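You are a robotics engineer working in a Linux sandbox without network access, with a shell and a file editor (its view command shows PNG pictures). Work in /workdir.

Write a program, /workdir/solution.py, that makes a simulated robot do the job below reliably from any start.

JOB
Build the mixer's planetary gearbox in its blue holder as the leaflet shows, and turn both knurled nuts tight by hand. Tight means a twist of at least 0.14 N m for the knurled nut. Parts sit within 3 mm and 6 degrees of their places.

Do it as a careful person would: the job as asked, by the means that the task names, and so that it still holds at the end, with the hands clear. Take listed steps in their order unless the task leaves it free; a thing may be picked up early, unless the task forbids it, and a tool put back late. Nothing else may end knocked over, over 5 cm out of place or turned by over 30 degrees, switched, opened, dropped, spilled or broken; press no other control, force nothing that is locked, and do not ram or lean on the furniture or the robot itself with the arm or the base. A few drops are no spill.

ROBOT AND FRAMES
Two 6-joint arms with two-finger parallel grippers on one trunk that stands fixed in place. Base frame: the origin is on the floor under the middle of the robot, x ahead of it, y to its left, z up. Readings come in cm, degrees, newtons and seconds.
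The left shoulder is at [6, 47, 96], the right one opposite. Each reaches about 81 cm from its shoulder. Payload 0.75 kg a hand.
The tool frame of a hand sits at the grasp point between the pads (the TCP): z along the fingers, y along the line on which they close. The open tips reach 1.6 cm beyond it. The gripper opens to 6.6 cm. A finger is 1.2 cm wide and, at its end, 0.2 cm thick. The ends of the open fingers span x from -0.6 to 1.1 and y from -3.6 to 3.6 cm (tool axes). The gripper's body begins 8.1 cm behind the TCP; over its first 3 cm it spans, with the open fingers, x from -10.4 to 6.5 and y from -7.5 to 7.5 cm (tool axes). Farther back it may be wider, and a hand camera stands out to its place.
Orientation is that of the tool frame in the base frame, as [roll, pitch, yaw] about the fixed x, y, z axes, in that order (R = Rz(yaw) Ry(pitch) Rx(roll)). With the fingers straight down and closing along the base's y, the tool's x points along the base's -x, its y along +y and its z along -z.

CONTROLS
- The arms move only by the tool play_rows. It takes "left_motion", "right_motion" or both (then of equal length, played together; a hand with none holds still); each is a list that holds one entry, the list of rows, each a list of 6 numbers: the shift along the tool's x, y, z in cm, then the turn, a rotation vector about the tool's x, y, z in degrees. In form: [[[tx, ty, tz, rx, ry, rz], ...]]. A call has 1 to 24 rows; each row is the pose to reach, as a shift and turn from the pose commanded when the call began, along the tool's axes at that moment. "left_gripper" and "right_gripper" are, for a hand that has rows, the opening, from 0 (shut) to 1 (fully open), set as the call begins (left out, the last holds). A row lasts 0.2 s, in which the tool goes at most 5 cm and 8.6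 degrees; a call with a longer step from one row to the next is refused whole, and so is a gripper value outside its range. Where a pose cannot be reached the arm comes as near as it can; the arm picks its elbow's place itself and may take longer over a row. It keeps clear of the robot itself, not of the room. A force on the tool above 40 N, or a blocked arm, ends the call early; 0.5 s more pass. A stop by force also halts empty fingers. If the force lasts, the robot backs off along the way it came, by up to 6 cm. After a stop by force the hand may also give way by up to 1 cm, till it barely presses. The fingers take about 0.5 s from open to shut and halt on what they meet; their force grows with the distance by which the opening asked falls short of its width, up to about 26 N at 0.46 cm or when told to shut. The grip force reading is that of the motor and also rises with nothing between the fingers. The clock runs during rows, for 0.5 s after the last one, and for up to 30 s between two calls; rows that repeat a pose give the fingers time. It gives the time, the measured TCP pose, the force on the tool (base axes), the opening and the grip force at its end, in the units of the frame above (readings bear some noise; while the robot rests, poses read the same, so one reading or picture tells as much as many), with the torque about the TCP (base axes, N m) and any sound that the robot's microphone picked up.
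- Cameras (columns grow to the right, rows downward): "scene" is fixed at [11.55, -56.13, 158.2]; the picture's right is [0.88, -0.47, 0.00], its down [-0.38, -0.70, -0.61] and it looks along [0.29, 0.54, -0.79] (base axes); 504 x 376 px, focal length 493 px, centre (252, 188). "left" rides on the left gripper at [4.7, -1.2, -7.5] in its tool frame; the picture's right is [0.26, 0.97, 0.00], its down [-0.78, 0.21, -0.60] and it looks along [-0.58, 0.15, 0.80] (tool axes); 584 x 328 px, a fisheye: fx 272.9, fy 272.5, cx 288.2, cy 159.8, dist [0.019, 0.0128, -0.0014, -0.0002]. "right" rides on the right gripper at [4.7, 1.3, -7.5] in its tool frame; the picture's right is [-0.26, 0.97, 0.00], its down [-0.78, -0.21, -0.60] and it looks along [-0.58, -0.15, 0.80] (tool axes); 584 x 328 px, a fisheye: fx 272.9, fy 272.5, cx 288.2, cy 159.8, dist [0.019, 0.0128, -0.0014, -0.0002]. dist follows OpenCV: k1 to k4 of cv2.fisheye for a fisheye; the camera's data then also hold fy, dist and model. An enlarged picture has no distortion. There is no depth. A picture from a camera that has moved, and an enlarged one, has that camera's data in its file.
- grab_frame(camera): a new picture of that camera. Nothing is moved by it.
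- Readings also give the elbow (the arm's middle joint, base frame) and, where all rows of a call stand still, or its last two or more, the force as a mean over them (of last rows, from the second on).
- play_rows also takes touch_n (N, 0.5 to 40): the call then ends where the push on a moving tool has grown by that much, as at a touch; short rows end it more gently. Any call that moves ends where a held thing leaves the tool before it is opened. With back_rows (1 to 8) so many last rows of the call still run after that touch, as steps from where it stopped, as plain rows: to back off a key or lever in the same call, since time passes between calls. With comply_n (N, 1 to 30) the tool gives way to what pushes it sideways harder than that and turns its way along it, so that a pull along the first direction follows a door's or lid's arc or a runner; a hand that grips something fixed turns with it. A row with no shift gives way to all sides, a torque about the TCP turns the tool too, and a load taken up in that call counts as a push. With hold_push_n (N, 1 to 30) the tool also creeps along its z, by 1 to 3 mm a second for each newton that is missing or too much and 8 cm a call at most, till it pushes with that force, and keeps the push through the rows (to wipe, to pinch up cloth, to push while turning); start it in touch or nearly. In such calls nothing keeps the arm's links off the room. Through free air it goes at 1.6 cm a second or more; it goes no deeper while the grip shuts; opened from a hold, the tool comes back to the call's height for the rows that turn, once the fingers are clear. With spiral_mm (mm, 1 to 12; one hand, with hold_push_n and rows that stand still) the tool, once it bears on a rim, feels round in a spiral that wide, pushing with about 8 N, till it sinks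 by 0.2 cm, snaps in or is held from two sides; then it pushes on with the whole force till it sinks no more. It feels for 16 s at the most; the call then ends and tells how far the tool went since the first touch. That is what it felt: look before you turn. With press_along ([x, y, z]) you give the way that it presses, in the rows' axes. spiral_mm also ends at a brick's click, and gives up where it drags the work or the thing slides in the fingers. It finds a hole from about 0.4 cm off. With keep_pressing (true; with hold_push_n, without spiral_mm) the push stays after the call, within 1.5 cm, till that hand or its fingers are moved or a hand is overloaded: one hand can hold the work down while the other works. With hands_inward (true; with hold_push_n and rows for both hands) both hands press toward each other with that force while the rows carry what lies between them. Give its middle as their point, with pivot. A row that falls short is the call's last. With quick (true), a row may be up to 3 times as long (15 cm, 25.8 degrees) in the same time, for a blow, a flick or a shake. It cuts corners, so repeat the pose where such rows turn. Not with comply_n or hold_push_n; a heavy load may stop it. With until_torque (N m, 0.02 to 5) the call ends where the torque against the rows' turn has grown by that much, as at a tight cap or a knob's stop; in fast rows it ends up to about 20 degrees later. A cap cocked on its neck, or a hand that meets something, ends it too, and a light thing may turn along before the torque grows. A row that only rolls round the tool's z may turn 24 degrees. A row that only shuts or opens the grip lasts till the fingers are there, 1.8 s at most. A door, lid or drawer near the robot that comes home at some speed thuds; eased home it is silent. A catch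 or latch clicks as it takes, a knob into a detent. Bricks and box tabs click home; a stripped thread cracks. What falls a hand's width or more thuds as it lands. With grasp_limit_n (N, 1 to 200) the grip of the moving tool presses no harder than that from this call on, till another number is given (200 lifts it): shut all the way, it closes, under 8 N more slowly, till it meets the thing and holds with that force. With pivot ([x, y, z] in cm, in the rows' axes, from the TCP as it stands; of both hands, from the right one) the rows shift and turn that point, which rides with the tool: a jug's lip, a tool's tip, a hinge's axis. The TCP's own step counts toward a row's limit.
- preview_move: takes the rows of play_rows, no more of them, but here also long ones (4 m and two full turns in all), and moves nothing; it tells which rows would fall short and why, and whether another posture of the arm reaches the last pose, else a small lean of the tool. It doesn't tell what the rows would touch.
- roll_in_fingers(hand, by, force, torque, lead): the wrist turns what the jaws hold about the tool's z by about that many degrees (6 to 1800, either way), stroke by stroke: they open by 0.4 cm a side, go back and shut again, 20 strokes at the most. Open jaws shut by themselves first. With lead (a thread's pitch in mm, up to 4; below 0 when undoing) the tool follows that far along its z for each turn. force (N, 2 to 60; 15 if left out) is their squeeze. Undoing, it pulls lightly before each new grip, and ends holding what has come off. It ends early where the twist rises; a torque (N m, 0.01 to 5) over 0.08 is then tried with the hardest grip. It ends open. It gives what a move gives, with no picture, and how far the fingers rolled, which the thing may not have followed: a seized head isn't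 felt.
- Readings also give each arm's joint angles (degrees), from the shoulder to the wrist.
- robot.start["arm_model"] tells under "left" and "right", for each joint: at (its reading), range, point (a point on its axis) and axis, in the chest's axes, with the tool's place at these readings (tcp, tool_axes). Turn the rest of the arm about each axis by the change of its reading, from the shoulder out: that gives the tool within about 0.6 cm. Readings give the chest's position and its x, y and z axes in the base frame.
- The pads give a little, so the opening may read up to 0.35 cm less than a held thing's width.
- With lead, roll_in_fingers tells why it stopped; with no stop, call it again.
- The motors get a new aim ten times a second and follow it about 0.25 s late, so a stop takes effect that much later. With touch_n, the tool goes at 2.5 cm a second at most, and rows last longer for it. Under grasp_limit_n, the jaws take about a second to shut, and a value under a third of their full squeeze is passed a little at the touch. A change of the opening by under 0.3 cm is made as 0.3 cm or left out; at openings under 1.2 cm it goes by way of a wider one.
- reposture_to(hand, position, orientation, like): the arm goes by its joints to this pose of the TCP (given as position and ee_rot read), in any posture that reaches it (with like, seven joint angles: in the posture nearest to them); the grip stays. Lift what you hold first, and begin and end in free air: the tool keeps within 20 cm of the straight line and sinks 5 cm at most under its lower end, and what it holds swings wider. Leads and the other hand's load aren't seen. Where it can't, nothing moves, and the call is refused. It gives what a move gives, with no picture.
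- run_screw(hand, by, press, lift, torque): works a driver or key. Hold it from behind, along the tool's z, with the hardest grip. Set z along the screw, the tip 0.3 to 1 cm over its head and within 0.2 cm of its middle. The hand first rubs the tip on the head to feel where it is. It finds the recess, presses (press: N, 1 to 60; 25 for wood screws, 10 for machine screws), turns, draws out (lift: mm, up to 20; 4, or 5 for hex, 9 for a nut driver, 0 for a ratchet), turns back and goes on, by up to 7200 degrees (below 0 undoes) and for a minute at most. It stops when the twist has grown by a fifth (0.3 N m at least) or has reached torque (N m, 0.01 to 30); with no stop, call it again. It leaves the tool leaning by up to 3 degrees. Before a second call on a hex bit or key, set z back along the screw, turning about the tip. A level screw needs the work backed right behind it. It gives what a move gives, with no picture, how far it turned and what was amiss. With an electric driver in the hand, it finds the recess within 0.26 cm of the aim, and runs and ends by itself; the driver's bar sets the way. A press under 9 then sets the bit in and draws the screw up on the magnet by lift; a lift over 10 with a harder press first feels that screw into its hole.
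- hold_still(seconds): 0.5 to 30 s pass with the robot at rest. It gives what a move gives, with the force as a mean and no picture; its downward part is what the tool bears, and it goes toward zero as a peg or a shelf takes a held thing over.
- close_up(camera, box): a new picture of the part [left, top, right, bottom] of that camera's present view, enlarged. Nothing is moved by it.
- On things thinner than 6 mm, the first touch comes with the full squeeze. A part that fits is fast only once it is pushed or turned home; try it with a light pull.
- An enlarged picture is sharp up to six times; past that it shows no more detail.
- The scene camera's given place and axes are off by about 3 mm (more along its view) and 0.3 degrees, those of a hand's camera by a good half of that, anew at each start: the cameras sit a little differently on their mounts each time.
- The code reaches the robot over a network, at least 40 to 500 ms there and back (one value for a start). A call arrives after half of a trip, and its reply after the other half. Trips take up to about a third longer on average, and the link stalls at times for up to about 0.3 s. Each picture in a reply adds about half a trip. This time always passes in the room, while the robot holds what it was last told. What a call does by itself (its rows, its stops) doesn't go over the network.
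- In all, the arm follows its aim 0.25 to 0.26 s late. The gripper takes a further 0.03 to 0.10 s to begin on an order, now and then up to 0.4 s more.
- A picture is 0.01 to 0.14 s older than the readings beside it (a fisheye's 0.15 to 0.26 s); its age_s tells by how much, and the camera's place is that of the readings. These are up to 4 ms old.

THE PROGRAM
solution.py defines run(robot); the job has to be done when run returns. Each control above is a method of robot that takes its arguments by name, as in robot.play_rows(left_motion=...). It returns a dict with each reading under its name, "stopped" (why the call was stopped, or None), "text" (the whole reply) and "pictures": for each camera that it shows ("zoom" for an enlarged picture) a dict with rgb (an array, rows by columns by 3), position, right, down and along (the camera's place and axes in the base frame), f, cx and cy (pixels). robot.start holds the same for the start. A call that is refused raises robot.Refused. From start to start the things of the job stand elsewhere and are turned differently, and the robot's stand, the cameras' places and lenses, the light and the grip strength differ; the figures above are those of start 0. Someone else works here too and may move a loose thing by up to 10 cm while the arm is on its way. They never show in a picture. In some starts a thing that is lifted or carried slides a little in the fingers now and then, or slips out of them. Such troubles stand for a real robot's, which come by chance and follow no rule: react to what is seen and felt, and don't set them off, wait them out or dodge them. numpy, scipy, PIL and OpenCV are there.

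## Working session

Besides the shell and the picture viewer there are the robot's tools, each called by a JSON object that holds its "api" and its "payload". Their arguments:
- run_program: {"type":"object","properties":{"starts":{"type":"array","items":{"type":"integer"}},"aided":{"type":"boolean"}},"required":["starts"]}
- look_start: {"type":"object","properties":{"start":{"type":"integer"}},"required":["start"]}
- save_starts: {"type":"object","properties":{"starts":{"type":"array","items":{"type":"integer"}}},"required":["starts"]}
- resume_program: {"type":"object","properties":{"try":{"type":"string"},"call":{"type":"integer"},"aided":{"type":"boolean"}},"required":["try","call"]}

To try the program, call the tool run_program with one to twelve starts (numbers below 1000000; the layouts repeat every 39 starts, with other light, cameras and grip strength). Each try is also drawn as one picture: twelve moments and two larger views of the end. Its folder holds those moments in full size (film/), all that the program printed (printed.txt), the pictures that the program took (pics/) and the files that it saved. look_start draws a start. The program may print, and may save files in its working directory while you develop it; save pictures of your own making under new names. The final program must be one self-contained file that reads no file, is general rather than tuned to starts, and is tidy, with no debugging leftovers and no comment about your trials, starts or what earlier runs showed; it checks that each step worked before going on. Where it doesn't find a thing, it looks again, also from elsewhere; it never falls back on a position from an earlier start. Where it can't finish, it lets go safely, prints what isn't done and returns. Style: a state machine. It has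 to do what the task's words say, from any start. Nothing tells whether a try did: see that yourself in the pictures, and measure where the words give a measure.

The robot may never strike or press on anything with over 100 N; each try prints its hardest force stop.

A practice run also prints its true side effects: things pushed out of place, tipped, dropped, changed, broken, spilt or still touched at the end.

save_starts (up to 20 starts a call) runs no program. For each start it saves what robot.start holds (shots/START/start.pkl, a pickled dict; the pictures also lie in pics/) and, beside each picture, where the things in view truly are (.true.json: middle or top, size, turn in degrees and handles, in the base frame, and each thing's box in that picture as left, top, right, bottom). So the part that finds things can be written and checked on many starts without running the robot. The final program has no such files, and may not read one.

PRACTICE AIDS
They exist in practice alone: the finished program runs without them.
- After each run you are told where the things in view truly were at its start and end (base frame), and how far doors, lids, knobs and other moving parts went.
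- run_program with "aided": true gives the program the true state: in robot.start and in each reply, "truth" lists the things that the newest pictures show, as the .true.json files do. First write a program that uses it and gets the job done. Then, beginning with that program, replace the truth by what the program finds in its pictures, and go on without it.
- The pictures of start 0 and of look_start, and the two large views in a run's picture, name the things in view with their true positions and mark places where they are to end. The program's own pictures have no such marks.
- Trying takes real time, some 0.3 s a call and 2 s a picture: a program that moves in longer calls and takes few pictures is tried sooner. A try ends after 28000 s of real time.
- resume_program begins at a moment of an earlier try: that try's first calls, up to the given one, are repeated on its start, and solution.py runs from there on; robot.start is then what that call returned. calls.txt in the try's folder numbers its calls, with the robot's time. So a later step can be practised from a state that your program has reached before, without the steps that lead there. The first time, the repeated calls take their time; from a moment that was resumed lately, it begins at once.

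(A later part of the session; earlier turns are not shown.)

```bash
cd /workdir; cat src/d_parts.py src/e_arm.py
```

```text
# ----------------------------------------------------------------------------------------------
# The holder and the parts. Each frame lies on the axis, at the bottom; ears lie along its y.
# ----------------------------------------------------------------------------------------------


def rectangle(x, y):
    return np.array([[x, y], [-x, y], [-x, -y], [x, -y]])


def holder_shape():
    shape = Shape(0.2).box((-4.2, 4.2), (-5.5, 5.5), (0, 0.6)).outline(rectangle(4.17, 5.46), 0.58)
    shape.outline(rectangle(2.65, 3.1), 3.6).outline(rectangle(2.65, 3.1), 0.6)
    shape.outline(rectangle(0.5, 2.8) - (3.45, 0), 0.65).circle(1.0, 2.36)
    for side in (-1, 1):
        shape.box((side * 1.9, side * 2.65), (-3.1, 3.1), (0, 3.6))
        shape.box((-2.65, 2.65), (side * 2.35, side * 3.1), (0, 3.6))
        shape.line((side * 1.9, -3.1, 3.6), (side * 1.9, 3.1, 3.6))
        shape.line((-1.7, side * 2.35, 3.6), (1.7, side * 2.35, 3.6))
    for corner, bolt in zip(rectangle(2.65, 3.1), rectangle(3.4, 4.7)):
        shape.line((*corner, 0.6), (*corner, 3.6))
        shape.outline(heading(np.arange(6) * 60.0)[:, :2] * 0.425 + bolt, 0.9)
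        shape.tube(0.37, 0, 0.9, at=bolt)
    return shape


def add_ears(shape, low, high, holes=True):
    for side, at in zip((-1, 1), STUDS):
        angles = np.arange(-135.0, 136, 15) + 90 * side
        shape.tube(0.62, low, high, 0.28 * holes, at).barrel(0.62, low, high, at)
        shape.circle(0.62, low, at, angles).circle(0.62, high, at, angles)
        shape.box((-0.35, 0.35), (side * 2.7, side * 3.1), (low, high))
        if holes:
            shape.circle(0.37, high, at)
    return shape


def housing_shape():
    shape = add_ears(Shape().drum(2.8, 1.4, 2.6, 1.62), 1.4, 2.6, holes=False)
    shape.tube(1.7, 0, 1.7, 0.82).circle(1.705, 2.6).circle(1.62, 1.7).circle(0.82, 1.7)
    for at in STUDS:
        shape.pin(0.245, 2.6, 7.52, at)
    return shape


def ring_shape(height):
    return add_ears(Shape().drum(2.8, 0, height, 2.35), 0, height)


def cover_shape():
    shape = add_ears(Shape().drum(2.8, 0, 0.7, 0.55), 0, 0.7).drum(1.47, 0.7, 1.58, 1.12)
    return shape.circle(1.2, 1.58).circle(0.55, 0.88)


def carrier_shape(pins, low, high, top, foot):
    shape = Shape(0.1).drum(2.15, low, high - 0.045).circle(2.105, high)
    shape.tube(foot, 0, low).barrel(foot, 0.1, low)
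    for at in pin_places(pins):
        shape.pin(0.29, high, top, at)
    return shape.circle(foot - 0.03, 0.1)


def pin_places(count):
    return heading(np.arange(count) * 360 / count)[:, :2] * 1.5


def bearing_shape(radius, height, bore, seal):
    shape = Shape(0.08).drum(radius, 0, height - 0.04, bore).circle(bore, height - 0.04)
    for edge in (bore + 0.045, *seal, radius - 0.043):
        shape.circle(edge, height)
    return shape


def planet_shape(height):
    shape = Shape(0.06).tube(0.85, 0, height, 0.3).teeth(18, 0.96, 0.78, height)
    shape.circle(0.38, height).circle(0.31, height - 0.07).barrel(0.97, 0, height)
    return shape.circle(0.97, 0, angles=np.arange(18) * 20.0)


def pinion_shape():
    shape = Shape(0.08).tube(0.55, 0, 1.0).teeth(12, 0.68, 0.48, 1.0).barrel(0.66, 0, 1.0)
    return shape.circle(0.66, 0, angles=np.arange(12) * 30.0).pin(0.39, 1.0, 3.8)


def nut_shape():
    ridges = np.arange(30) * 12.0
    shape = Shape(0.05).tube(0.87, 1.8, 1.9, 0.32).tube(0.92, 1.0, 1.81, 0.26).barrel(0.99, 1.0, 1.82)
    for (radius, half, z), way in itertools.product(((0.9, 0.033, 1.9), (0.953, 0.046, 1.83)), (-1, 1)):
        out, side = heading(ridges), heading(ridges + 90) * way
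        shape.add(out * radius + side * half + UP * z, unit(out - 1.1 * side))
    shape.circle(0.99, 1.0, angles=ridges).circle(0.317, 1.9).circle(0.272, 1.84)
    return shape.tube(0.585, 0, 1.0).barrel(0.585, 0, 1.0).circle(0.585, 0)


def block_shape():
    corners = rectangle(2.28, 9.6)
    shape = Shape(0.25).box((-2.28, 2.28), (-9.6, 9.6), (0, 2.72)).outline(corners, 0).outline(corners, 2.72)
    return shape.circle(0.95, 2.72, (0, -6.5)).circle(0.95, 2.72, (0, 6.5))


@dataclass(eq=False)
class Kind:
    name: str
    shape: Shape
    colour: str
    height: float
    width: float  # between the fingers
    grip: float  # how low the fingertips come, above its bottom
    period: float  # the turn after which it looks the same, 0 for any
    eared: bool = False
    reversible: bool = False
    slant: float = 0.0  # from how far off the vertical it is best watched

    @property
    def size(self):
        return max(self.height, self.width + 2.5 * self.eared)


STUDS = np.array([[0, -3.42], [0, 3.42]])
HOLDER = holder_shape()
HOUSING = Kind("housing", housing_shape(), "steel", 7.5, 5.6, 1.6, 180, eared=True)
LARGE_BEARING = Kind("large bearing", bearing_shape(1.6, 0.9, 0.753, (0.957, 1.425)), "red",
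                     0.9, 3.2, 0.45, 0, reversible=True)
OUTPUT_CARRIER = Kind("output carrier", carrier_shape(4, 4.31, 4.85, 6.0, 0.73), "steel",
                      6.0, 4.3, 4.0, 90)
STEEL_PLANET = Kind("steel planet", planet_shape(1.2), "steel", 1.2, 1.8, 0.55, 20, reversible=True)
TALL_RING = Kind("tall black ring gear", ring_shape(2.0), "black", 2.0, 5.6, 0.7, 180, True, True)
BLACK_CARRIER = Kind("black planet carrier", carrier_shape(3, 1.36, 1.77, 2.6, 0.66), "black",
                     2.6, 4.3, 1.25, 120)
BRONZE_PLANET = Kind("bronze planet", planet_shape(0.9), "bronze", 0.9, 1.8, 0.3, 20, reversible=True)
SHORT_RING = Kind("short bronze ring gear", ring_shape(1.4), "bronze", 1.4, 5.6, 0.3, 180, True, True)
PINION = Kind("motor pinion", pinion_shape(), "steel", 3.8, 0.78, 1.9, 30)
COVER = Kind("end cover", cover_shape(), "steel", 1.58, 5.6, 0.15, 180, eared=True)
SMALL_BEARING = Kind("small bearing", bearing_shape(1.1, 0.7, 0.4, (0.58, 0.985)), "red",
                     0.7, 2.2, 0.2, 0, reversible=True)
NUT = Kind("knurled nut", nut_shape(), "bronze", 1.9, 2.0, 1.0, 12)
BLOCK = Kind("wooden block", block_shape(), "bronze", 2.72, 19.2, 0, 180)
PARTS = [HOUSING, LARGE_BEARING, OUTPUT_CARRIER, STEEL_PLANET, TALL_RING, BLACK_CARRIER,
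         BRONZE_PLANET, SHORT_RING, PINION, COVER, SMALL_BEARING, NUT]


# ----------------------------------------------------------------------------------------------
# The gripper, in the tool's frame.
# ----------------------------------------------------------------------------------------------

FULL_OPENING = 6.6
PINCH = np.array([0.41, 0, 1.15])
FINGER = [(1.6, -0.09, 0.91, 0, 0.18), (-1, -1.04, 1.42, 0.26, 1.35),
          (-4.5, -2.8, 2.0, 0.48, 2.9), (-8.1, -3.2, 2.9, 0.6, 3.6)]


@functools.lru_cache(maxsize=None)
def fingers(opening):
    """Both fingers, from their sections: height, least and most x, inner and outer y."""
    shape = Shape(0.08)
    for side in (-1, 1):
        sections = [np.array([(x, side * (opening / 2 + y), z) for x, y in
                              ((back, inner), (front, inner), (front, outer), (back, outer))])
                    for z, back, front, inner, outer in FINGER]
        for lower, upper in itertools.pairwise(sections):
            shape.hull(np.vstack([lower, upper]))
        tip, above = sections[:2]
        shape.line(tip[0], tip[1]).line(tip[1], tip[2]).line(tip[0], above[0]).line(tip[2], above[2])
    return shape


def palm_shape():
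    shape = Shape().box((-3.6, 3.6), (-7.5, 7.5), (-12, -8.1)).box((2, 6.7), (-3.6, 3.6), (-12, -6.9))
    shape.hull([(x, y, z) for y in (-2.4, 2.4)
                for x, z in ((-3, -8.1), (-10.5, -9.4), (-12, -12), (-9, -15), (-3, -15))])
    return shape.box((-4, 4), (-4, 4), (-24, -12))


PALM = palm_shape()
HAND_CORNERS = np.vstack([PINCH, *PALM.corners])
# ----------------------------------------------------------------------------------------------
# The arms.
# ----------------------------------------------------------------------------------------------

JOINTS = [0, 1, 3, 4, 5, 6]
SHOULDER = 1
PLAY = np.array([0.3, 1.7, 0.3, 0.3, 0.2, 0.4])  # how far a joint's aim turns back before it follows


class Trouble(Exception):
    """A step did not go as planned."""


class Chain:
    """The angles of an arm's six joints against the pose of its tool."""

    def __init__(self, model, chest):
        at = np.array(model["at"])[JOINTS]
        _, self.shoulder, elbow, _, wrist, _ = np.array(model["point"])[JOINTS] + chest
        self.limits = np.array(model["range"])[JOINTS].T
        self.sense = np.sign(model["axis"][0][2])
        upper = elbow - self.shoulder
        self.upper, self.fore = length(upper), length(wrist - elbow)
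        self.hand = length(model["tcp"] + chest - wrist)
        self.crook = math.atan2(upper @ heading(self.sense * at[0]), upper[2]) / RAD - at[1]

    def forward(self, angles):
        swing, shoulder, elbow, twist, bend, roll = angles
        base = about_z(self.sense * swing)
        fore = base @ about_y(shoulder + elbow)
        tool = fore @ about_z(self.sense * twist) @ about_y(bend) @ about_z(self.sense * roll)
        return pose(self.shoulder + self.upper * base @ about_y(shoulder + self.crook)[:, 2]
                    + self.fore * fore[:, 2] + self.hand * tool[:, 2], tool)

    def backward(self, tool):
        """The angles for a pose, with the elbow up and the wrist bent forward; None if too far."""
        x, y, z = tool[:3, 3] - self.hand * tool[:3, 2] - self.shoulder
        span = math.hypot(x, y, z)
        if not 10 < span < self.upper + self.fore:
            return None
        swing = math.atan2(y, x) / RAD
        elbow = math.acos((span ** 2 - self.upper ** 2 - self.fore ** 2) / (2 * self.upper * self.fore))
        shoulder = math.atan2(math.hypot(x, y), z) - math.atan2(
            self.fore * math.sin(elbow), self.upper + self.fore * math.cos(elbow))
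        wrist = (about_z(swing) @ about_y((shoulder + elbow) / RAD)).T @ tool[:3, :3]
        return np.array([self.sense * swing, shoulder / RAD - self.crook, elbow / RAD + self.crook,
                         self.sense * math.atan2(wrist[1, 2], wrist[0, 2]) / RAD,
                         math.acos(min(1.0, wrist[2, 2])) / RAD,
                         self.sense * math.atan2(wrist[2, 1], -wrist[2, 0]) / RAD])

    def nearest(self, tool, angles):
        """The angles for a pose that lies close to the one at the given angles."""
        for _ in range(4):
            rates = self.rates(angles)
            angles = angles + np.linalg.solve(rates.T @ rates + 1e-4 * np.eye(6),
                                              rates.T @ gap(tool, self.forward(angles)))
        return angles

    def rates(self, angles):
        here = self.forward(angles)
        return np.stack([gap(self.forward(angles + step), here) for step in np.eye(6) / 100], 1) * 100


class Arm:
    """One arm. Its motors lag behind their aim and the tool lies off their readings; poses given
    to it and read from it are true ones, as well as the pictures have shown them."""

    def __init__(self, robot, name):
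        self.robot, self.name = robot, name
        self.chain = Chain(robot.start["arm_model"][name], np.array(robot.start["chest position"]))
        self.note(robot.start)
        self.aim = self.chain.forward(self.angles)
        self.lens = View(robot.start["pictures"][name])
        self.given_mount = self.mount = inverse(self.aim) @ self.lens.frame
        self.offsets = np.zeros(6)
        self.correction = np.eye(4)
        self.lag = np.array([-0.1, -1.8, 0.3, 0.0, -0.5, -0.2])
        self.play = PLAY / 2
        self.asked = FULL_OPENING

    def note(self, reply):
        rotation = Rotation.from_euler("xyz", reply[self.name + "_ee_rot"], degrees=True)
        self.angles = self.chain.nearest(pose(reply[self.name + "_position"], rotation.as_matrix()),
                                         np.array(reply[self.name + "_joint angles"])[JOINTS])
        self.opening = reply[self.name + "_opening"]
        self.force = np.array(reply[self.name + "_wrist_force"])
        self.torque = np.array(reply[self.name + "_wrist_torque"])

    @property
    def tool(self):
        return self.tool_at(self.angles)

    def tool_at(self, angles):
        return self.correction @ self.chain.forward(angles + self.offsets)

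    def angles_for(self, tool):
        angles = self.chain.backward(inverse(self.correction) @ tool)
        return None if angles is None else angles - self.offsets

    def strain(self, tool):
        """How awkward a pose is for the arm: 0 at ease, 1 or more where it must not be sent."""
        angles = self.angles_for(tool)
        if angles is None:
            return 9.0
        low, high = self.chain.limits
        room = np.minimum(angles - low, high - angles).min()
        return max(0.0, (12 - room) / 8, (50 - angles[2]) / 24, (30 - angles[4]) / 18,
                   (abs(angles[3]) - 100) / 40)

    def send(self, aims, **options):
        """Send the motors' aim through these poses. Returns why it was stopped, if it was."""
        for first in range(0, len(aims), 24):
            back = inverse(self.aim)
            rows = [[*(back @ aim)[:3, 3].tolist(), *turn_of((back @ aim)[:3, :3]).tolist()]
                    for aim in aims[first:first + 24]]
            reply = self.robot.play_rows(**{self.name + "_motion": [rows]}, **options)
            self.note(reply)
            self.aim = aims[first + len(rows) - 1]
            if reply["stopped"]:
                self.aim = self.chain.forward(self.angles)
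                return reply["stopped"]
        return None

    @property
    def lead(self):
        return self.chain.nearest(self.aim, self.angles) - self.angles

    def drive(self, path, **options):
        """Run the joints' aim through these angles."""
        aims = [self.aim]
        for aim in map(self.chain.forward, path):
            start, way = aims[-1], gap(aim, aims[-1])
            count = int(max(length(way[:3]) / 4.8, length(way[3:]) / 8.3)) + 1
            aims += [between(start, aim, (k + 1) / count) for k in range(count)]
        stopped = self.send(aims[1:], **options)
        if stopped:
            self.play = PLAY / 2
            raise Trouble(stopped)

    def follow(self, path, **options):
        """Run the joints through these angles, leading each by its usual lag in the way it goes."""
        aims, last = [], self.angles
        for angles in path:
            before = self.play
            self.play = np.where(np.abs(angles - last) > 0.015, PLAY * (angles > last), before)
            if abs(self.play - before)[SHOULDER] > 0.6:
                aims.append(last + self.lag + self.play)
            aims.append(angles + self.lag + self.play)
            last = angles
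        self.drive(aims, **options)
        self.lag = self.lag + np.clip(last - self.angles, -0.6, 0.6) / 4

    def glide(self, path, pace=1.0, **options):
        """Follow a line of joint angles, easing in and out."""
        path = np.vstack([self.angles, path])
        tools = [self.chain.forward(angles) for angles in path]
        ways = np.array([gap(*pair) for pair in itertools.pairwise(tools)])
        marks = np.cumsum(np.r_[0, np.maximum(length(ways[:, :3]) / 3, length(ways[:, 3:]) / 7)])
        marks /= pace
        ease = min(marks[-1] / 2, 1.5)
        count = int(marks[-1] + 2 * ease) + 2
        speed = np.minimum(np.arange(count) + 0.7, np.arange(count)[::-1] + 0.3).clip(0, 2 * ease + 0.01)
        times = np.cumsum(speed) / speed.sum() * marks[-1]
        self.follow(np.stack([np.interp(times, marks, joint) for joint in path.T], 1), **options)

    def line(self, start, end):
        """Joint angles along the straight line between two poses."""
        way = gap(end, start)
        count = int(max(length(way[:3]), length(way[3:]) / 3)) + 1
        path = [self.angles_for(between(start, end, (k + 1) / count)) for k in range(count)]
        if any(angles is None for angles in path):
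            raise Trouble("out of reach")
        return path

    def slide(self, target, pace=0.6, **options):
        self.glide(self.line(self.tool, target), pace, **options)

    def miss(self, target, point):
        """Shift of a point of the tool, and turn, that are left to the target."""
        return np.r_[carry(target, point) - carry(self.tool, point), gap(target, self.tool)[3:]]

    def approach(self, miss, point):
        """One fine step. A joint that turns back gets lost in its play, so few of them do."""
        rates = self.chain.rates(self.angles + self.offsets)
        rates[:3] += np.cross(rates[3:].T * RAD, self.tool[:3, :3] @ point).T
        weights = np.array([50, 50, 12, 2, 2, 1])
        gains = np.r_[0.65, 0.65, 0.85, [np.clip(length(miss[3:]) / 3, 0.4, 0.9)] * 3]
        rates = np.vstack([rates * weights[:, None], 1.5 * np.eye(6)])
        wanted = np.r_[miss * weights * gains, np.zeros(6)]
        ways, choices = np.where(self.play > PLAY / 2, 1, -1), []
        for signs in map(np.array, itertools.product((1, -1), repeat=6)):
            amounts, left = nnls(rates * signs, wanted)
            bother = (signs != ways) @ [2, 9 * (ways[SHOULDER] > 0), 3, 1, 2, 0.1]
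            choices.append((left ** 2 + bother, amounts * signs))
        change = min(choices, key=lambda choice: choice[0])[1]
        lead = self.lead - 0.6 * PLAY * ways * (change * ways < -0.01)
        if change[SHOULDER] > 0.01:
            lead[SHOULDER] = max(self.lead[SHOULDER], self.lag[SHOULDER] + PLAY[SHOULDER] - 0.4)
        elif change[SHOULDER] < -0.01:
            lead[SHOULDER] = min(self.lead[SHOULDER], self.lag[SHOULDER] + 0.3)
        self.play = np.where(np.abs(change) > 0.01, PLAY * (change > 0), self.play)
        self.drive([self.angles + lead + share * change for share in (0.7, 1)])

    def settle(self, target, point=PINCH, within=0.08, under=0.3):
        """Bring a point of the tool to where it lies in the target pose, or at most so far under."""
        for tried in range(20):
            miss, slack = self.miss(target, point), max(1, tried / 8)
            if (length(miss[:2]) < within * slack and -0.1 < miss[2] / slack < under
                    and length(miss[3:]) < 1.2 * slack):
                return
            miss[2] = max(miss[2], -0.4)
            self.approach(miss, point)
        raise Trouble("the arm does not get to its place")

    def relax(self):
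        """Take the downward push off the tool."""
        lead = self.lead
        lead[SHOULDER] = min(lead[SHOULDER], self.lag[SHOULDER] + PLAY[SHOULDER] - 0.5)
        self.drive([self.angles + lead])

    def grip(self, opening, force=200):
        self.asked = float(np.clip(opening, 0, FULL_OPENING))
        return self.send([self.aim], grasp_limit_n=force,
                         **{self.name + "_gripper": self.asked / FULL_OPENING})

    def look(self, point, radius):
        """An enlarged picture of what lies round a point."""
        self.lens.frame = self.tool @ self.mount
        reply = self.robot.close_up(camera=self.name, box=self.lens.box_round(point, radius))
        return self.view_of(reply["pictures"]["zoom"])

    def look_wide(self):
        return self.view_of(self.robot.grab_frame(camera=self.name)["pictures"][self.name])

    def correct(self, motion, view):
        """Take in that the world appeared in a view as if moved so."""
        back = inverse(motion)
        self.correction = back @ self.correction
        view.frame = back @ view.frame
        view.blockers = [(shape, back @ frame, grow) for shape, frame, grow in view.blockers]

    def view_of(self, picture):
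        self.angles = self.chain.nearest(camera_frame(picture) @ inverse(self.given_mount), self.angles)
        view = View(picture, self.tool @ self.mount)
        view.blockers.append((fingers(round(self.opening, 1)), self.tool, 0.06))
        return view
```

```bash
cd /workdir; cat src/f_world.py src/g_see.py
```

```text
# ----------------------------------------------------------------------------------------------
# What is known of the bench, and how the gripper gets at things on it.
# ----------------------------------------------------------------------------------------------

TRAVEL = BENCH + 13.5
DOWN = np.diag([-1.0, 1, -1])
WORK_AREA = ((-24, 24), (-43, 40))  # ahead of and to the left of the holder
CELL = 0.4


def leaflet_corners(foot, right, left):
    return [(foot + x, y, BENCH + z) for y in (right, left) for x, z in ((0, 0), (15, 27), (25, 0))]


@dataclass(eq=False)
class Thing:
    kind: Kind
    frame: np.ndarray
    fitted: bool = False

    @property
    def body(self):
        return self.kind.shape, self.frame

    @property
    def middle(self):
        return carry(self.frame, UP * self.kind.height / 2)

    def clashes(self, other):
        """Whether the two cannot both be there."""
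        apart = length((self.middle - other.middle)[:2])
        if self.kind is other.kind:
            return apart < max(1.7, 0.7 * self.kind.width)
        return apart < 1.2 and abs(self.kind.height - other.kind.height) < 2 and BLOCK not in (self.kind, other.kind)


class World:
    def __init__(self, holder):
        self.holder = holder
        self.things = []
        ahead, across = (np.arange(*ends, CELL) for ends in WORK_AREA)
        self.cells = np.stack(np.broadcast_arrays(ahead[:, None], across, 0), -1) + holder[:3, 3]
        self.green = np.zeros(self.cells.shape[:2], bool)
        self.bench = self.green.copy()
        self.raise_walls()

    def note_bench(self, view):
        """Take in where a view shows the bare bench."""
        green = view.sample(view.project(self.cells), view.colours["green"].astype(np.float32)) > 0.9
        green[green] = view.sees(self.cells[green])
        self.green |= ndimage.binary_opening(green)
        if self.green.any():
            rim = cv2.convexHull(np.argwhere(self.green)[:, ::-1].astype(np.int32))
            self.bench = cv2.fillConvexPoly(self.green.astype(np.uint8), rim, 1) > 0
        self.raise_walls()

    def raise_walls(self):
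        """Leaflets stand in a row behind the holder, except where the bench was seen to go on."""
        xs, ys = self.cells[:, 0, 0], self.cells[0, :, 1]
        ends = np.where(self.green, xs[:, None], 0).max(0)[np.abs(ys - self.holder[1, 3]) < 14]
        foot = self.holder[0, 3] + np.clip(np.percentile(ends, 70) - self.holder[0, 3], 8.5, 11)
        gaps = self.green[(xs > foot + 2.5) & (xs < foot + 11)].sum(0) > 1
        edges = np.r_[-150, ys, 150]
        self.leaflets, self.foot = Shape(), foot
        for run, in ndimage.find_objects(ndimage.label(~np.r_[False, gaps, False])[0]):
            right, left = edges[run][[0, -1]]
            if left - right > 9:
                self.leaflets.hull(leaflet_corners(foot, right, left))
        self.walls = Shape().box((0, 150), (-150, 150), (0, BENCH)).box((-40, 18), (-70, 70), (0, 89))
        for side in ((-150, ys[0]), (ys[-1], 150)):
            self.walls.box((xs[0], 150), side, (0, BENCH + 7))
        self.walls.hulls += self.leaflets.hulls

    def on_bench(self, places):
        cells = np.round((places[..., :2] - self.cells[0, 0, :2]) / CELL).astype(int) + 1
        rows, columns = np.moveaxis(np.clip(cells, 0, np.array(self.bench.shape) + 1), -1, 0)
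        return np.pad(self.bench, 1)[rows, columns]

    def gearbox(self):
        return [(HOLDER, self.holder)] + [thing.body for thing in self.things if thing.fitted]

    def bodies(self, but=None):
        return [(HOLDER, self.holder)] + [thing.body for thing in self.things if thing is not but]

    def enter(self, thing):
        """Note a loose thing, in the place of whatever was believed to lie there."""
        self.things = [other for other in self.things if other.fitted or not thing.clashes(other)] + [thing]

    def support(self, kind, place):
        """What a part that stands over this place rests on, if not the bench, and at what height."""
        for thing in self.things:
            x, y, _ = carry(inverse(thing.frame), place)
            if thing.kind is BLOCK and abs(x) < 2.3 and abs(y) < 9.6:
                return thing, BENCH + (2.0 if kind is BLACK_CARRIER else BLOCK.height)
            if (thing.kind.reversible and not thing.fitted and kind.height > 2.5 and kind is not BLOCK
                    and math.hypot(x, y) < thing.kind.width / 2 + 0.1):
                return thing, thing.frame[2, 3] + thing.kind.height
        x, y, _ = carry(inverse(self.holder), place)
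        return None, BENCH + 0.6 * (abs(x) < 4.3 and abs(y) < 5.6)

    def obstacles(self, place, but=None):
        """Points on everything that stands round a place."""
        points = np.vstack([carry(frame, shape.skin) for shape, frame in self.bodies(but)])
        away = length(points[:, :2] - place[:2])
        return points[(away < 22) & (points[:, 2] > place[2] - 2.5)]

    def clearance(self, tool, opening, points):
        """The gripper's room, less an allowance that grows with the distance from its tips."""
        hand = fingers(round(opening, 1))
        corners = np.vstack(hand.corners + PALM.corners)
        reach = length(corners - PINCH)
        corners = carry(tool, corners)
        room = (self.walls.distance(corners) - 0.07 * reach)[reach > opening / 2 + 2].min()
        local = carry(inverse(tool), points[points[:, 2] > corners[:, 2].min() - 0.03])
        allowance = 0.04 * np.maximum(1.6 - local[:, 2], 0)
        for shape, near in ((hand, (np.abs(local[:, 0]) < 4.2) & (local[:, 2] < 2.6)),
                            (PALM, local[:, 2] < -5.5)):
            near &= np.abs(local[:, 1]) < 8.5
            room = (shape.distance(local[near]) - allowance[near]).min(initial=room)
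        return room


def grasp(kind, lean, yaw):
    """The tool's pose in the frame of a part that it holds. The fingers lean about the line on
    which they close: with the camera below them for a positive lean, else with it above."""
    rotation = about_z(yaw) @ about_y(-lean) @ DOWN
    to_corner = np.clip(lean / 75, -0.2, 0.2)
    height = kind.grip + 0.5 * math.cos(lean * RAD) + (0.5 - abs(to_corner)) * abs(math.sin(lean * RAD))
    return pose(UP * height - rotation @ (PINCH + (to_corner, 0, 0)), rotation)


def squared(grip, kind):
    """Where the shutting pads bring a part that stands so in the tool's frame."""
    pinch = carry(grip, UP * (kind.grip + 0.3))
    tilt = np.cross(grip[:3, 2], grip[:3, 2] * (1, 0, 1)) / RAD
    return nudge(np.r_[0, -pinch[1], 0, tilt], pinch) @ grip


def stances(world, arm, kind, frame, opening, rise, but):
    """The cost of each lean and yaw at which the arm can hold a part that stands so."""
    points = world.obstacles(carry(frame, UP * kind.grip), but)
    own = carry(frame, kind.shape.skin)
    own = own[length(kind.shape.skin[:, :2]) > kind.width / 2 + 0.15] if kind.eared else own[:0]
    points = np.vstack([points, own])
    costs = {}
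    for lean, yaw in itertools.product(range(-50, 51, 5), range(0, 360, 10)):
        tool = frame @ grasp(kind, lean, yaw)
        strain = max(arm.strain(tool), arm.strain(shifted(tool, UP * rise)))
        if strain < 1:
            room = min(world.clearance(tool, width, points)
                       for width in {opening, kind.width if kind.eared else opening})
            if room > 0.03:
                costs[lean, yaw] = 2 * strain ** 2 + 12 * max(0, 0.6 - room) ** 2
    return costs


@dataclass
class Plan:
    arm: Arm
    thing: Thing
    goal: np.ndarray
    lean: float
    pick_yaw: float
    place_yaw: float
    cost: float
    step: object = None  # None if the part is only set aside


def plan_transfer(world, arms, thing, goal, rise, held=None):
    """The easiest way for one arm to take a part, unless it holds it, and bring it to the goal."""
    kind, plans = thing.kind, []
    for arm in arms:
        if held:
            picks = {(held.lean, held.pick_yaw): 0}
        else:
            picks = stances(world, arm, kind, thing.frame, open_for(kind), 5, thing)
        places = stances(world, arm, kind, goal, kind.width + 0.5, rise, thing) if picks else {}
        for (lean, pick_yaw), (same, place_yaw) in itertools.product(picks, places):
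            if lean == same and not (kind.eared and (pick_yaw - place_yaw) % 180):
                sight = ((lean + 26 - kind.slant) / 40) ** 2 + (lean / 32) ** 2
                plans.append(Plan(arm, thing, goal, lean, pick_yaw, place_yaw,
                                  picks[lean, pick_yaw] + places[lean, place_yaw] + sight))
    return min(plans, key=lambda plan: plan.cost, default=None)


def plan_aside(world, arms, thing, held=None):
    """A way to bring a part to a roomy place on the bench."""
    free = world.bench.copy()
    free[world.cells[..., 0] > world.foot - 6] = False
    for shape, frame in world.bodies(thing):
        cells = np.round((carry(frame, shape.skin)[:, :2] - world.cells[0, 0, :2]) / CELL).astype(int)
        free[tuple(np.clip(cells, 0, np.array(free.shape) - 1).T)] = False
    room = ndimage.distance_transform_edt(np.pad(free, 1))[1:-1, 1:-1] * CELL - thing.kind.size / 2
    away = length((world.cells - world.holder[:3, 3])[..., :2])
    merit = np.where((room > 1.5) & (away > 12), np.minimum(room, 5) - away / 15, -np.inf)
    for _ in range(5):
        if merit.max() > -np.inf:
            place = world.cells[np.unravel_index(merit.argmax(), merit.shape)]
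            goal = pose([*place[:2], BENCH], yaw=yaw_of(world.holder))
            if plan := plan_transfer(world, arms, thing, goal, 5, held):
                return plan
            merit[length(world.cells - place) < 7] = -np.inf
    return None


def open_for(kind):
    return min(kind.width + 1.6, FULL_OPENING)


def lifted(arm, angles, level):
    """Raise the arm at its shoulder till the whole gripper is above a level."""
    angles = angles.copy()
    for _ in range(3):
        points = carry(arm.tool_at(angles), HAND_CORNERS)
        lowest = points[points[:, 2].argmin()]
        angles[SHOULDER] -= max(0, level - lowest[2]) / length((lowest - arm.chain.shoulder)[:2]) / RAD
    return angles


def drawn_back(arm, angles, foot):
    """Draw the arm back till the whole gripper is before the row of leaflets."""
    tool = arm.tool_at(angles)
    x, _, z = carry(tool, HAND_CORNERS).T
    depth = (x - foot - (z - BENCH) * 15 / 27)[z < BENCH + 31].max(initial=-9) + 4
    back = arm.angles_for(shifted(tool, (-depth, 0, 0))) if depth > 0 else None
    return angles if back is None else back


def travel(arm, target, foot, hang=0.0, **options):
    """Go over everything on the bench, and before the leaflets, to a pose."""
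    start, end = arm.angles, arm.angles_for(target)
    if end is None:
        raise Trouble("out of reach")
    count = int(np.abs(end - start).max() / 5) + 2
    over = [lifted(arm, angles, TRAVEL + hang) for angles in np.linspace(start, end, count)]
    path = [start, over[0], *(drawn_back(arm, angles, foot) for angles in over), over[-1], end]
    arm.glide([angles for pair in itertools.pairwise(path) for angles in np.linspace(*pair, 4)[1:]], **options)


def viewpoint(arm, point, lean, yaw, distance):
    """The tool's pose from which its camera sees a point just ahead of the fingertips."""
    rotation = about_z(yaw) @ about_y(-lean) @ DOWN
    eye = arm.mount[:3, 3]
    return pose(point - rotation @ (eye + unit(np.array([1.0, 0, 1.6]) - eye) * distance), rotation)


def bearing(arm, point):
    way = point - arm.chain.shoulder
    return math.atan2(way[1], way[0]) / RAD


def find_viewpoint(world, arm, point, distance, lean, turned):
    """The viewpoint nearest to the wished lean and turn from the arm's own line, or None."""
    choices = sorted(itertools.product(range(-50, 51, 5), range(-90, 91, 10)),
                     key=lambda choice: math.hypot(choice[0] - lean, (choice[1] - turned) / 2))
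    points = world.obstacles(point)
    for lean, turned in choices:
        tool = viewpoint(arm, point, lean, bearing(arm, point) + turned + 180 * (lean < 0), distance)
        if arm.strain(tool) < 0.7 and world.clearance(tool, FULL_OPENING, points) > 2.5:
            return tool
    return None
# ----------------------------------------------------------------------------------------------
# Finding the holder, and learning from it how the arms and cameras lie off their readings.
# ----------------------------------------------------------------------------------------------


class SceneCamera:
    def __init__(self, robot):
        self.robot = robot
        self.lens = View(robot.start["pictures"]["scene"])

    def look_wide(self):
        return View(self.robot.grab_frame(camera="scene")["pictures"]["scene"])

    def look(self, point, radius):
        box = self.lens.box_round(point, radius)
        return View(self.robot.close_up(camera="scene", box=box)["pictures"]["zoom"])


def blobs(mask, least):
    count, labels, stats, middles = cv2.connectedComponentsWithStats(mask.astype(np.uint8))
    return [(labels == k, middles[k]) for k in range(1, count) if stats[k, 4] >= least]


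def holder_guesses(view):
    """Places on the bench where something blue of about the holder's size lies."""
    guesses = []
    for mask, middle in blobs(view.colours["blue"], 40):
        place = view.on_level(middle, BENCH + 1.5)
        if 15 < mask.sum() / view.scale(place) ** 2 < 200 and abs(place[1]) < 30 and place[0] < 66:
            guesses.append(pose([*place[:2], BENCH]))
    return guesses


def fit_holder(view, frame, spread, search):
    first = fit([view], [(HOLDER, frame)], frame[:3, 3], spread, search=search, reach=0.6, grain=0.12)
    frame = first.motion @ frame
    second = fit([view], [(HOLDER, frame)], frame[:3, 3], spread, reach=0.25)
    second.motion = second.motion @ first.motion
    return second


def solve_offsets(arms, sights, seen):
    """Joint offsets of the arms, and the holder's pose, from sights of it: each the arm, its
    angles and the holder's pose in its camera's frame."""
    def holder_of(values):
        return pose(seen[:3, 3] + values[:3], yaw=yaw_of(seen) + values[3])

    def misses(values):
        offsets = dict(zip(arms, values[4:].reshape(-1, 6)))
        found = [values[:4] / (0.5, 0.5, 0.05, 0.4), values[4:] / 3]
        for arm, angles, holder in sights:
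            believed = arm.chain.forward(angles + offsets[arm]) @ arm.mount @ holder
            found.append(gap(believed, holder_of(values)) / np.repeat([0.2, 0.4], 3))
        return np.concatenate(found)

    values = least_squares(misses, np.zeros(4 + 6 * len(arms)), loss="soft_l1").x
    for arm, offsets in zip(arms, values[4:].reshape(-1, 6)):
        arm.offsets = offsets
    return holder_of(values)


def fit_fingers(views):
    """Where the open fingers are in views that are placed in the tool's frame."""
    def tried(share):
        start = pose(share * (views[0].eye - PINCH))
        found = fit(views, [(fingers(FULL_OPENING), start)], np.zeros(3), spread_of(0.25, 0.01),
                    search=0.6, reach=0.25)
        found.motion = found.motion @ start
        return found

    return max(map(tried, np.linspace(-0.06, 0.06, 5)), key=lambda found: found.match)


def follow_carrier(world, view, carrier, held):
    """A carrier turns freely in the gearbox: find how far it has turned, with the planets on it."""
    riders = [thing for thing in world.things if thing.fitted and thing.kind.period == 20
              and 0 < thing.frame[2, 3] - carrier.frame[2, 3] < carrier.kind.height]
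    group, pivot = [carrier, *riders], carrier.frame[:3, 3]
    others = held + [(*thing.body, 0.02) for thing in world.things if thing.fitted and thing not in group]
    spread = spread_of([0.03, 0.03, 0.002], [0.01, 0.01, 3])

    def tried(angle):
        start = nudge(np.r_[0, 0, 0, 0, 0, angle], pivot)
        found = fit([view], [(thing.kind.shape, start @ thing.frame) for thing in group], pivot, spread, others, reach=0.12)
        return (found.match - 0.25) * found.count - 6 * (angle != 0), found.motion @ start

    match, motion = max(map(tried, np.arange(-40, 41, 8)), key=lambda entry: entry[0])
    note("carrier", match, gap(motion @ carrier.frame, carrier.frame))
    for thing in group:
        thing.frame = motion @ thing.frame


def fit_part(view, kind, frame, spread, others=(), search=0.0):
    """A part's best match and pose near a frame. Its teeth and its close-lying rims are easily
    taken one for another, so the fit starts from several turns and distances."""
    def refined(start, search, reach):
        pivot = carry(start, UP * kind.height / 2)
        found = fit([view], [(kind.shape, start)], pivot, spread, others, search, reach, 0.05)
        return found.match, found.motion @ start

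    turns = np.arange(3) * kind.period / 3 if 0 < kind.period <= 30 else [0]
    tries = [refined(frame @ pose(yaw=angle), search, 0.2) for angle in turns]
    frame = max(tries, key=lambda entry: entry[0])[1]
    for share in (-0.025, 0, 0.025):
        tries.append(refined(shifted(frame, share * (view.eye - carry(frame, UP * kind.height))), 0, 0.06))
    return max(tries[-3:], key=lambda entry: entry[0])
```

```bash
cd /workdir; cat src/g_sort.py
```

```text
# ----------------------------------------------------------------------------------------------
# Telling what lies on the bench.
# ----------------------------------------------------------------------------------------------


def unexplained(world, view, known, grow, thinnest):
    """Patches of the view's grid, largest first, that show neither the bench nor a known thing."""
    pixels, places = view.grid
    shows = {name: mask[pixels[..., 1], pixels[..., 0]] for name, mask in view.colours.items()}
    mask = ~shows["green"] & ~shows["blue"] & world.on_bench(places)
    mask[mask] = view.sees(places[mask], [(world.leaflets, np.eye(4), 0.3),
                                          *((shape, frame, 0.2) for shape, frame, _ in view.blockers)])
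    for thing in known:
        if thing.kind is BLOCK:
            mask &= ~(view.covered_by(*thing.body, 0.7) & shows["bronze"])
        else:
            mask &= ~view.covered_by(*thing.body, grow)
    area = (view.scale(view.on_level(view.size / 2, BENCH)) / pixels[0, 1, 0]) ** 2
    width = 2 * int(thinnest * area ** 0.5 / 2) + 1
    mask = cv2.morphologyEx(mask.astype(np.uint8), cv2.MORPH_OPEN, np.ones((width, width)))
    return sorted((patch for patch, _ in blobs(mask, 0.3 * area)), key=np.sum, reverse=True)


def moved_by(view, frame, kind, shift):
    """The frame slid along the bench till it appears shifted by so many pixels."""
    middle = carry(frame, UP * kind.height / 2)
    return shifted(frame, view.on_level(view.project(middle) + shift, middle[2]) - middle)


def rested(world, view, kind, frame):
    """The upright pose that looks the same in the view and rests on what lies under it."""
    middle = carry(frame, UP * kind.height / 2)
    for level in BENCH + np.array([2.72, 2.0, 1.2, 0.9, 0.7, 0.6, 0]):
        place = view.on_level(view.project(middle), level + kind.height / 2)
        if world.support(kind, place)[1] > level - 0.05:
            break
    return pose([*place[:2], level], yaw=yaw_of(frame))


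def search_for(world, view, kind, place, reach, others):
    """Where near a place the kind's edges lie best on the view's, and how well."""
    def best_of(frames, reach):
        tries = [(*view.best_shift([(kind.shape, frame)], reach, others), frame) for frame in frames]
        shift, score, frame = max(tries, key=lambda entry: entry[1])
        return score, rested(world, view, kind, moved_by(view, frame, kind, shift))

    turns = np.arange(3) * kind.period / 3 if kind.period else [0]
    score, frame = best_of([pose([*place[:2], BENCH], yaw=angle) for angle in turns], reach)
    if kind.period > 30:
        turns = np.arange(0, kind.period, 5 if kind.eared else 10)
    return best_of([frame @ pose(yaw=angle) for angle in turns], 0.25 if kind.period > 30 else 0.6)


def standing_spread(kind, shift, rise):
    return spread_of([shift, shift, rise], [0.4, 0.4, 4 if kind.period else 0.01])


def weigh(view, kind, frame, others):
    """Fit a part near a frame. Returns the length of edge that speaks for it, its match and pose."""
    match, frame = fit_part(view, kind, frame, standing_spread(kind, 0.3, 0.3), others)
    if (match < 0.5 or view.sees(carry(frame, kind.shape.skin)).mean() < 0.75
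            or kind.colour not in view.colours_of(kind.shape, frame, others)):
        return 0.0, match, frame
    edges = len(view.edges([(kind.shape, frame)], others)[0]) * kind.shape.spacing
    return (match - 0.45) * math.sqrt(edges), match, frame


def identify(world, view, patch, others):
    """The part that best explains a patch of the view, or None."""
    pixels = view.grid[0][patch]
    span = 2 * cv2.minEnclosingCircle(view.grid[1][patch][:, :2].astype(np.float32))[1]
    tries = []
    for kind in PARTS:
        shown = view.colours[kind.colour][pixels[:, 1], pixels[:, 0]] if kind.colour != "steel" else [1]
        if span > 0.7 * kind.width and np.mean(shown) > 0.03:
            place = view.on_level(pixels.mean(0), BENCH + min(kind.grip + 0.5, kind.height))
            score, frame = search_for(world, view, kind, place, min(4, abs(span - kind.width) / 2 + 1), others)
            if score > 0.2:
                tries.append((*weigh(view, kind, frame, others), kind, score))
    evidence, _, frame, kind, _ = max(tries, key=lambda entry: entry[0], default=(0, 0, 0, 0, 0))
    note("  ident", "%.1f" % span, *("%s:%.2f/%.2f/%.2f" % (t[3].name, t[4], t[1], t[0]) for t in sorted(tries, key=lambda t: -t[0])[:3]))
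    return Thing(kind, frame) if evidence else None


def find_block(world, view):
    pixels, places = view.grid
    wood = view.colours["bronze"] & world.on_bench(places)
    wood[wood] = view.sees(places[wood], [(world.leaflets, np.eye(4), 0.3)])
    for patch, _ in blobs(ndimage.binary_opening(wood, iterations=3), 1500):
        top = view.on_level(pixels[patch], BENCH + BLOCK.height)[:, :2].astype(np.float32)
        middle, (first, second), angle = cv2.minAreaRect(top)
        frame = pose([*middle, BENCH], yaw=angle + 90 * (first > second))
        found = fit([view], [(BLOCK.shape, frame)], frame[:3, 3], spread_of([3, 3, 0.01], [0.01, 0.01, 3]),
                    search=6, reach=0.8, grain=0.15)
        note("block", found.match, found.count, max(first, second))
        if max(first, second) > 6 and found.match > 0.5 and found.count > 110:
            world.enter(Thing(BLOCK, found.motion @ frame))


def vanished(view, thing):
    """Whether a view shows bare bench where a loose thing was."""
    covered = view.covered_by(*thing.body)
    return view.sees(thing.middle[None])[0] and covered.any() and view.colours["green"][covered].mean() > 0.9


def take_stock(world, view):
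    """Bring the world's loose things up to date with an enlarged view. Returns those seen in it."""
    known = [thing for thing in world.things if thing.fitted or thing.kind is BLOCK]
    seen, failed = [], np.zeros(view.grid[1].shape[:2], bool)
    for _ in range(10):
        patches = [patch for patch in unexplained(world, view, known + seen, 0.12, 0.2) if not failed[patch].all()]
        if not patches:
            break
        others = [(*body, 0.05) for body in world.gearbox()] + [
            (thing.kind.shape, shifted(thing.frame, 1.5 * unit(view.eye - thing.middle)), 0.12)
            for thing in seen if thing.kind.height > 2.5]
        thing = identify(world, view, patches[0], others)
        if thing is None or any(length(thing.middle - other.middle) < 1 for other in seen):
            failed |= patches[0]
        else:
            seen.append(thing)
            world.enter(Thing(thing.kind, rested(world, view, thing.kind, thing.frame)))
    for thing in seen:
        world.enter(Thing(thing.kind, rested(world, view, thing.kind, thing.frame)))
    return seen
```

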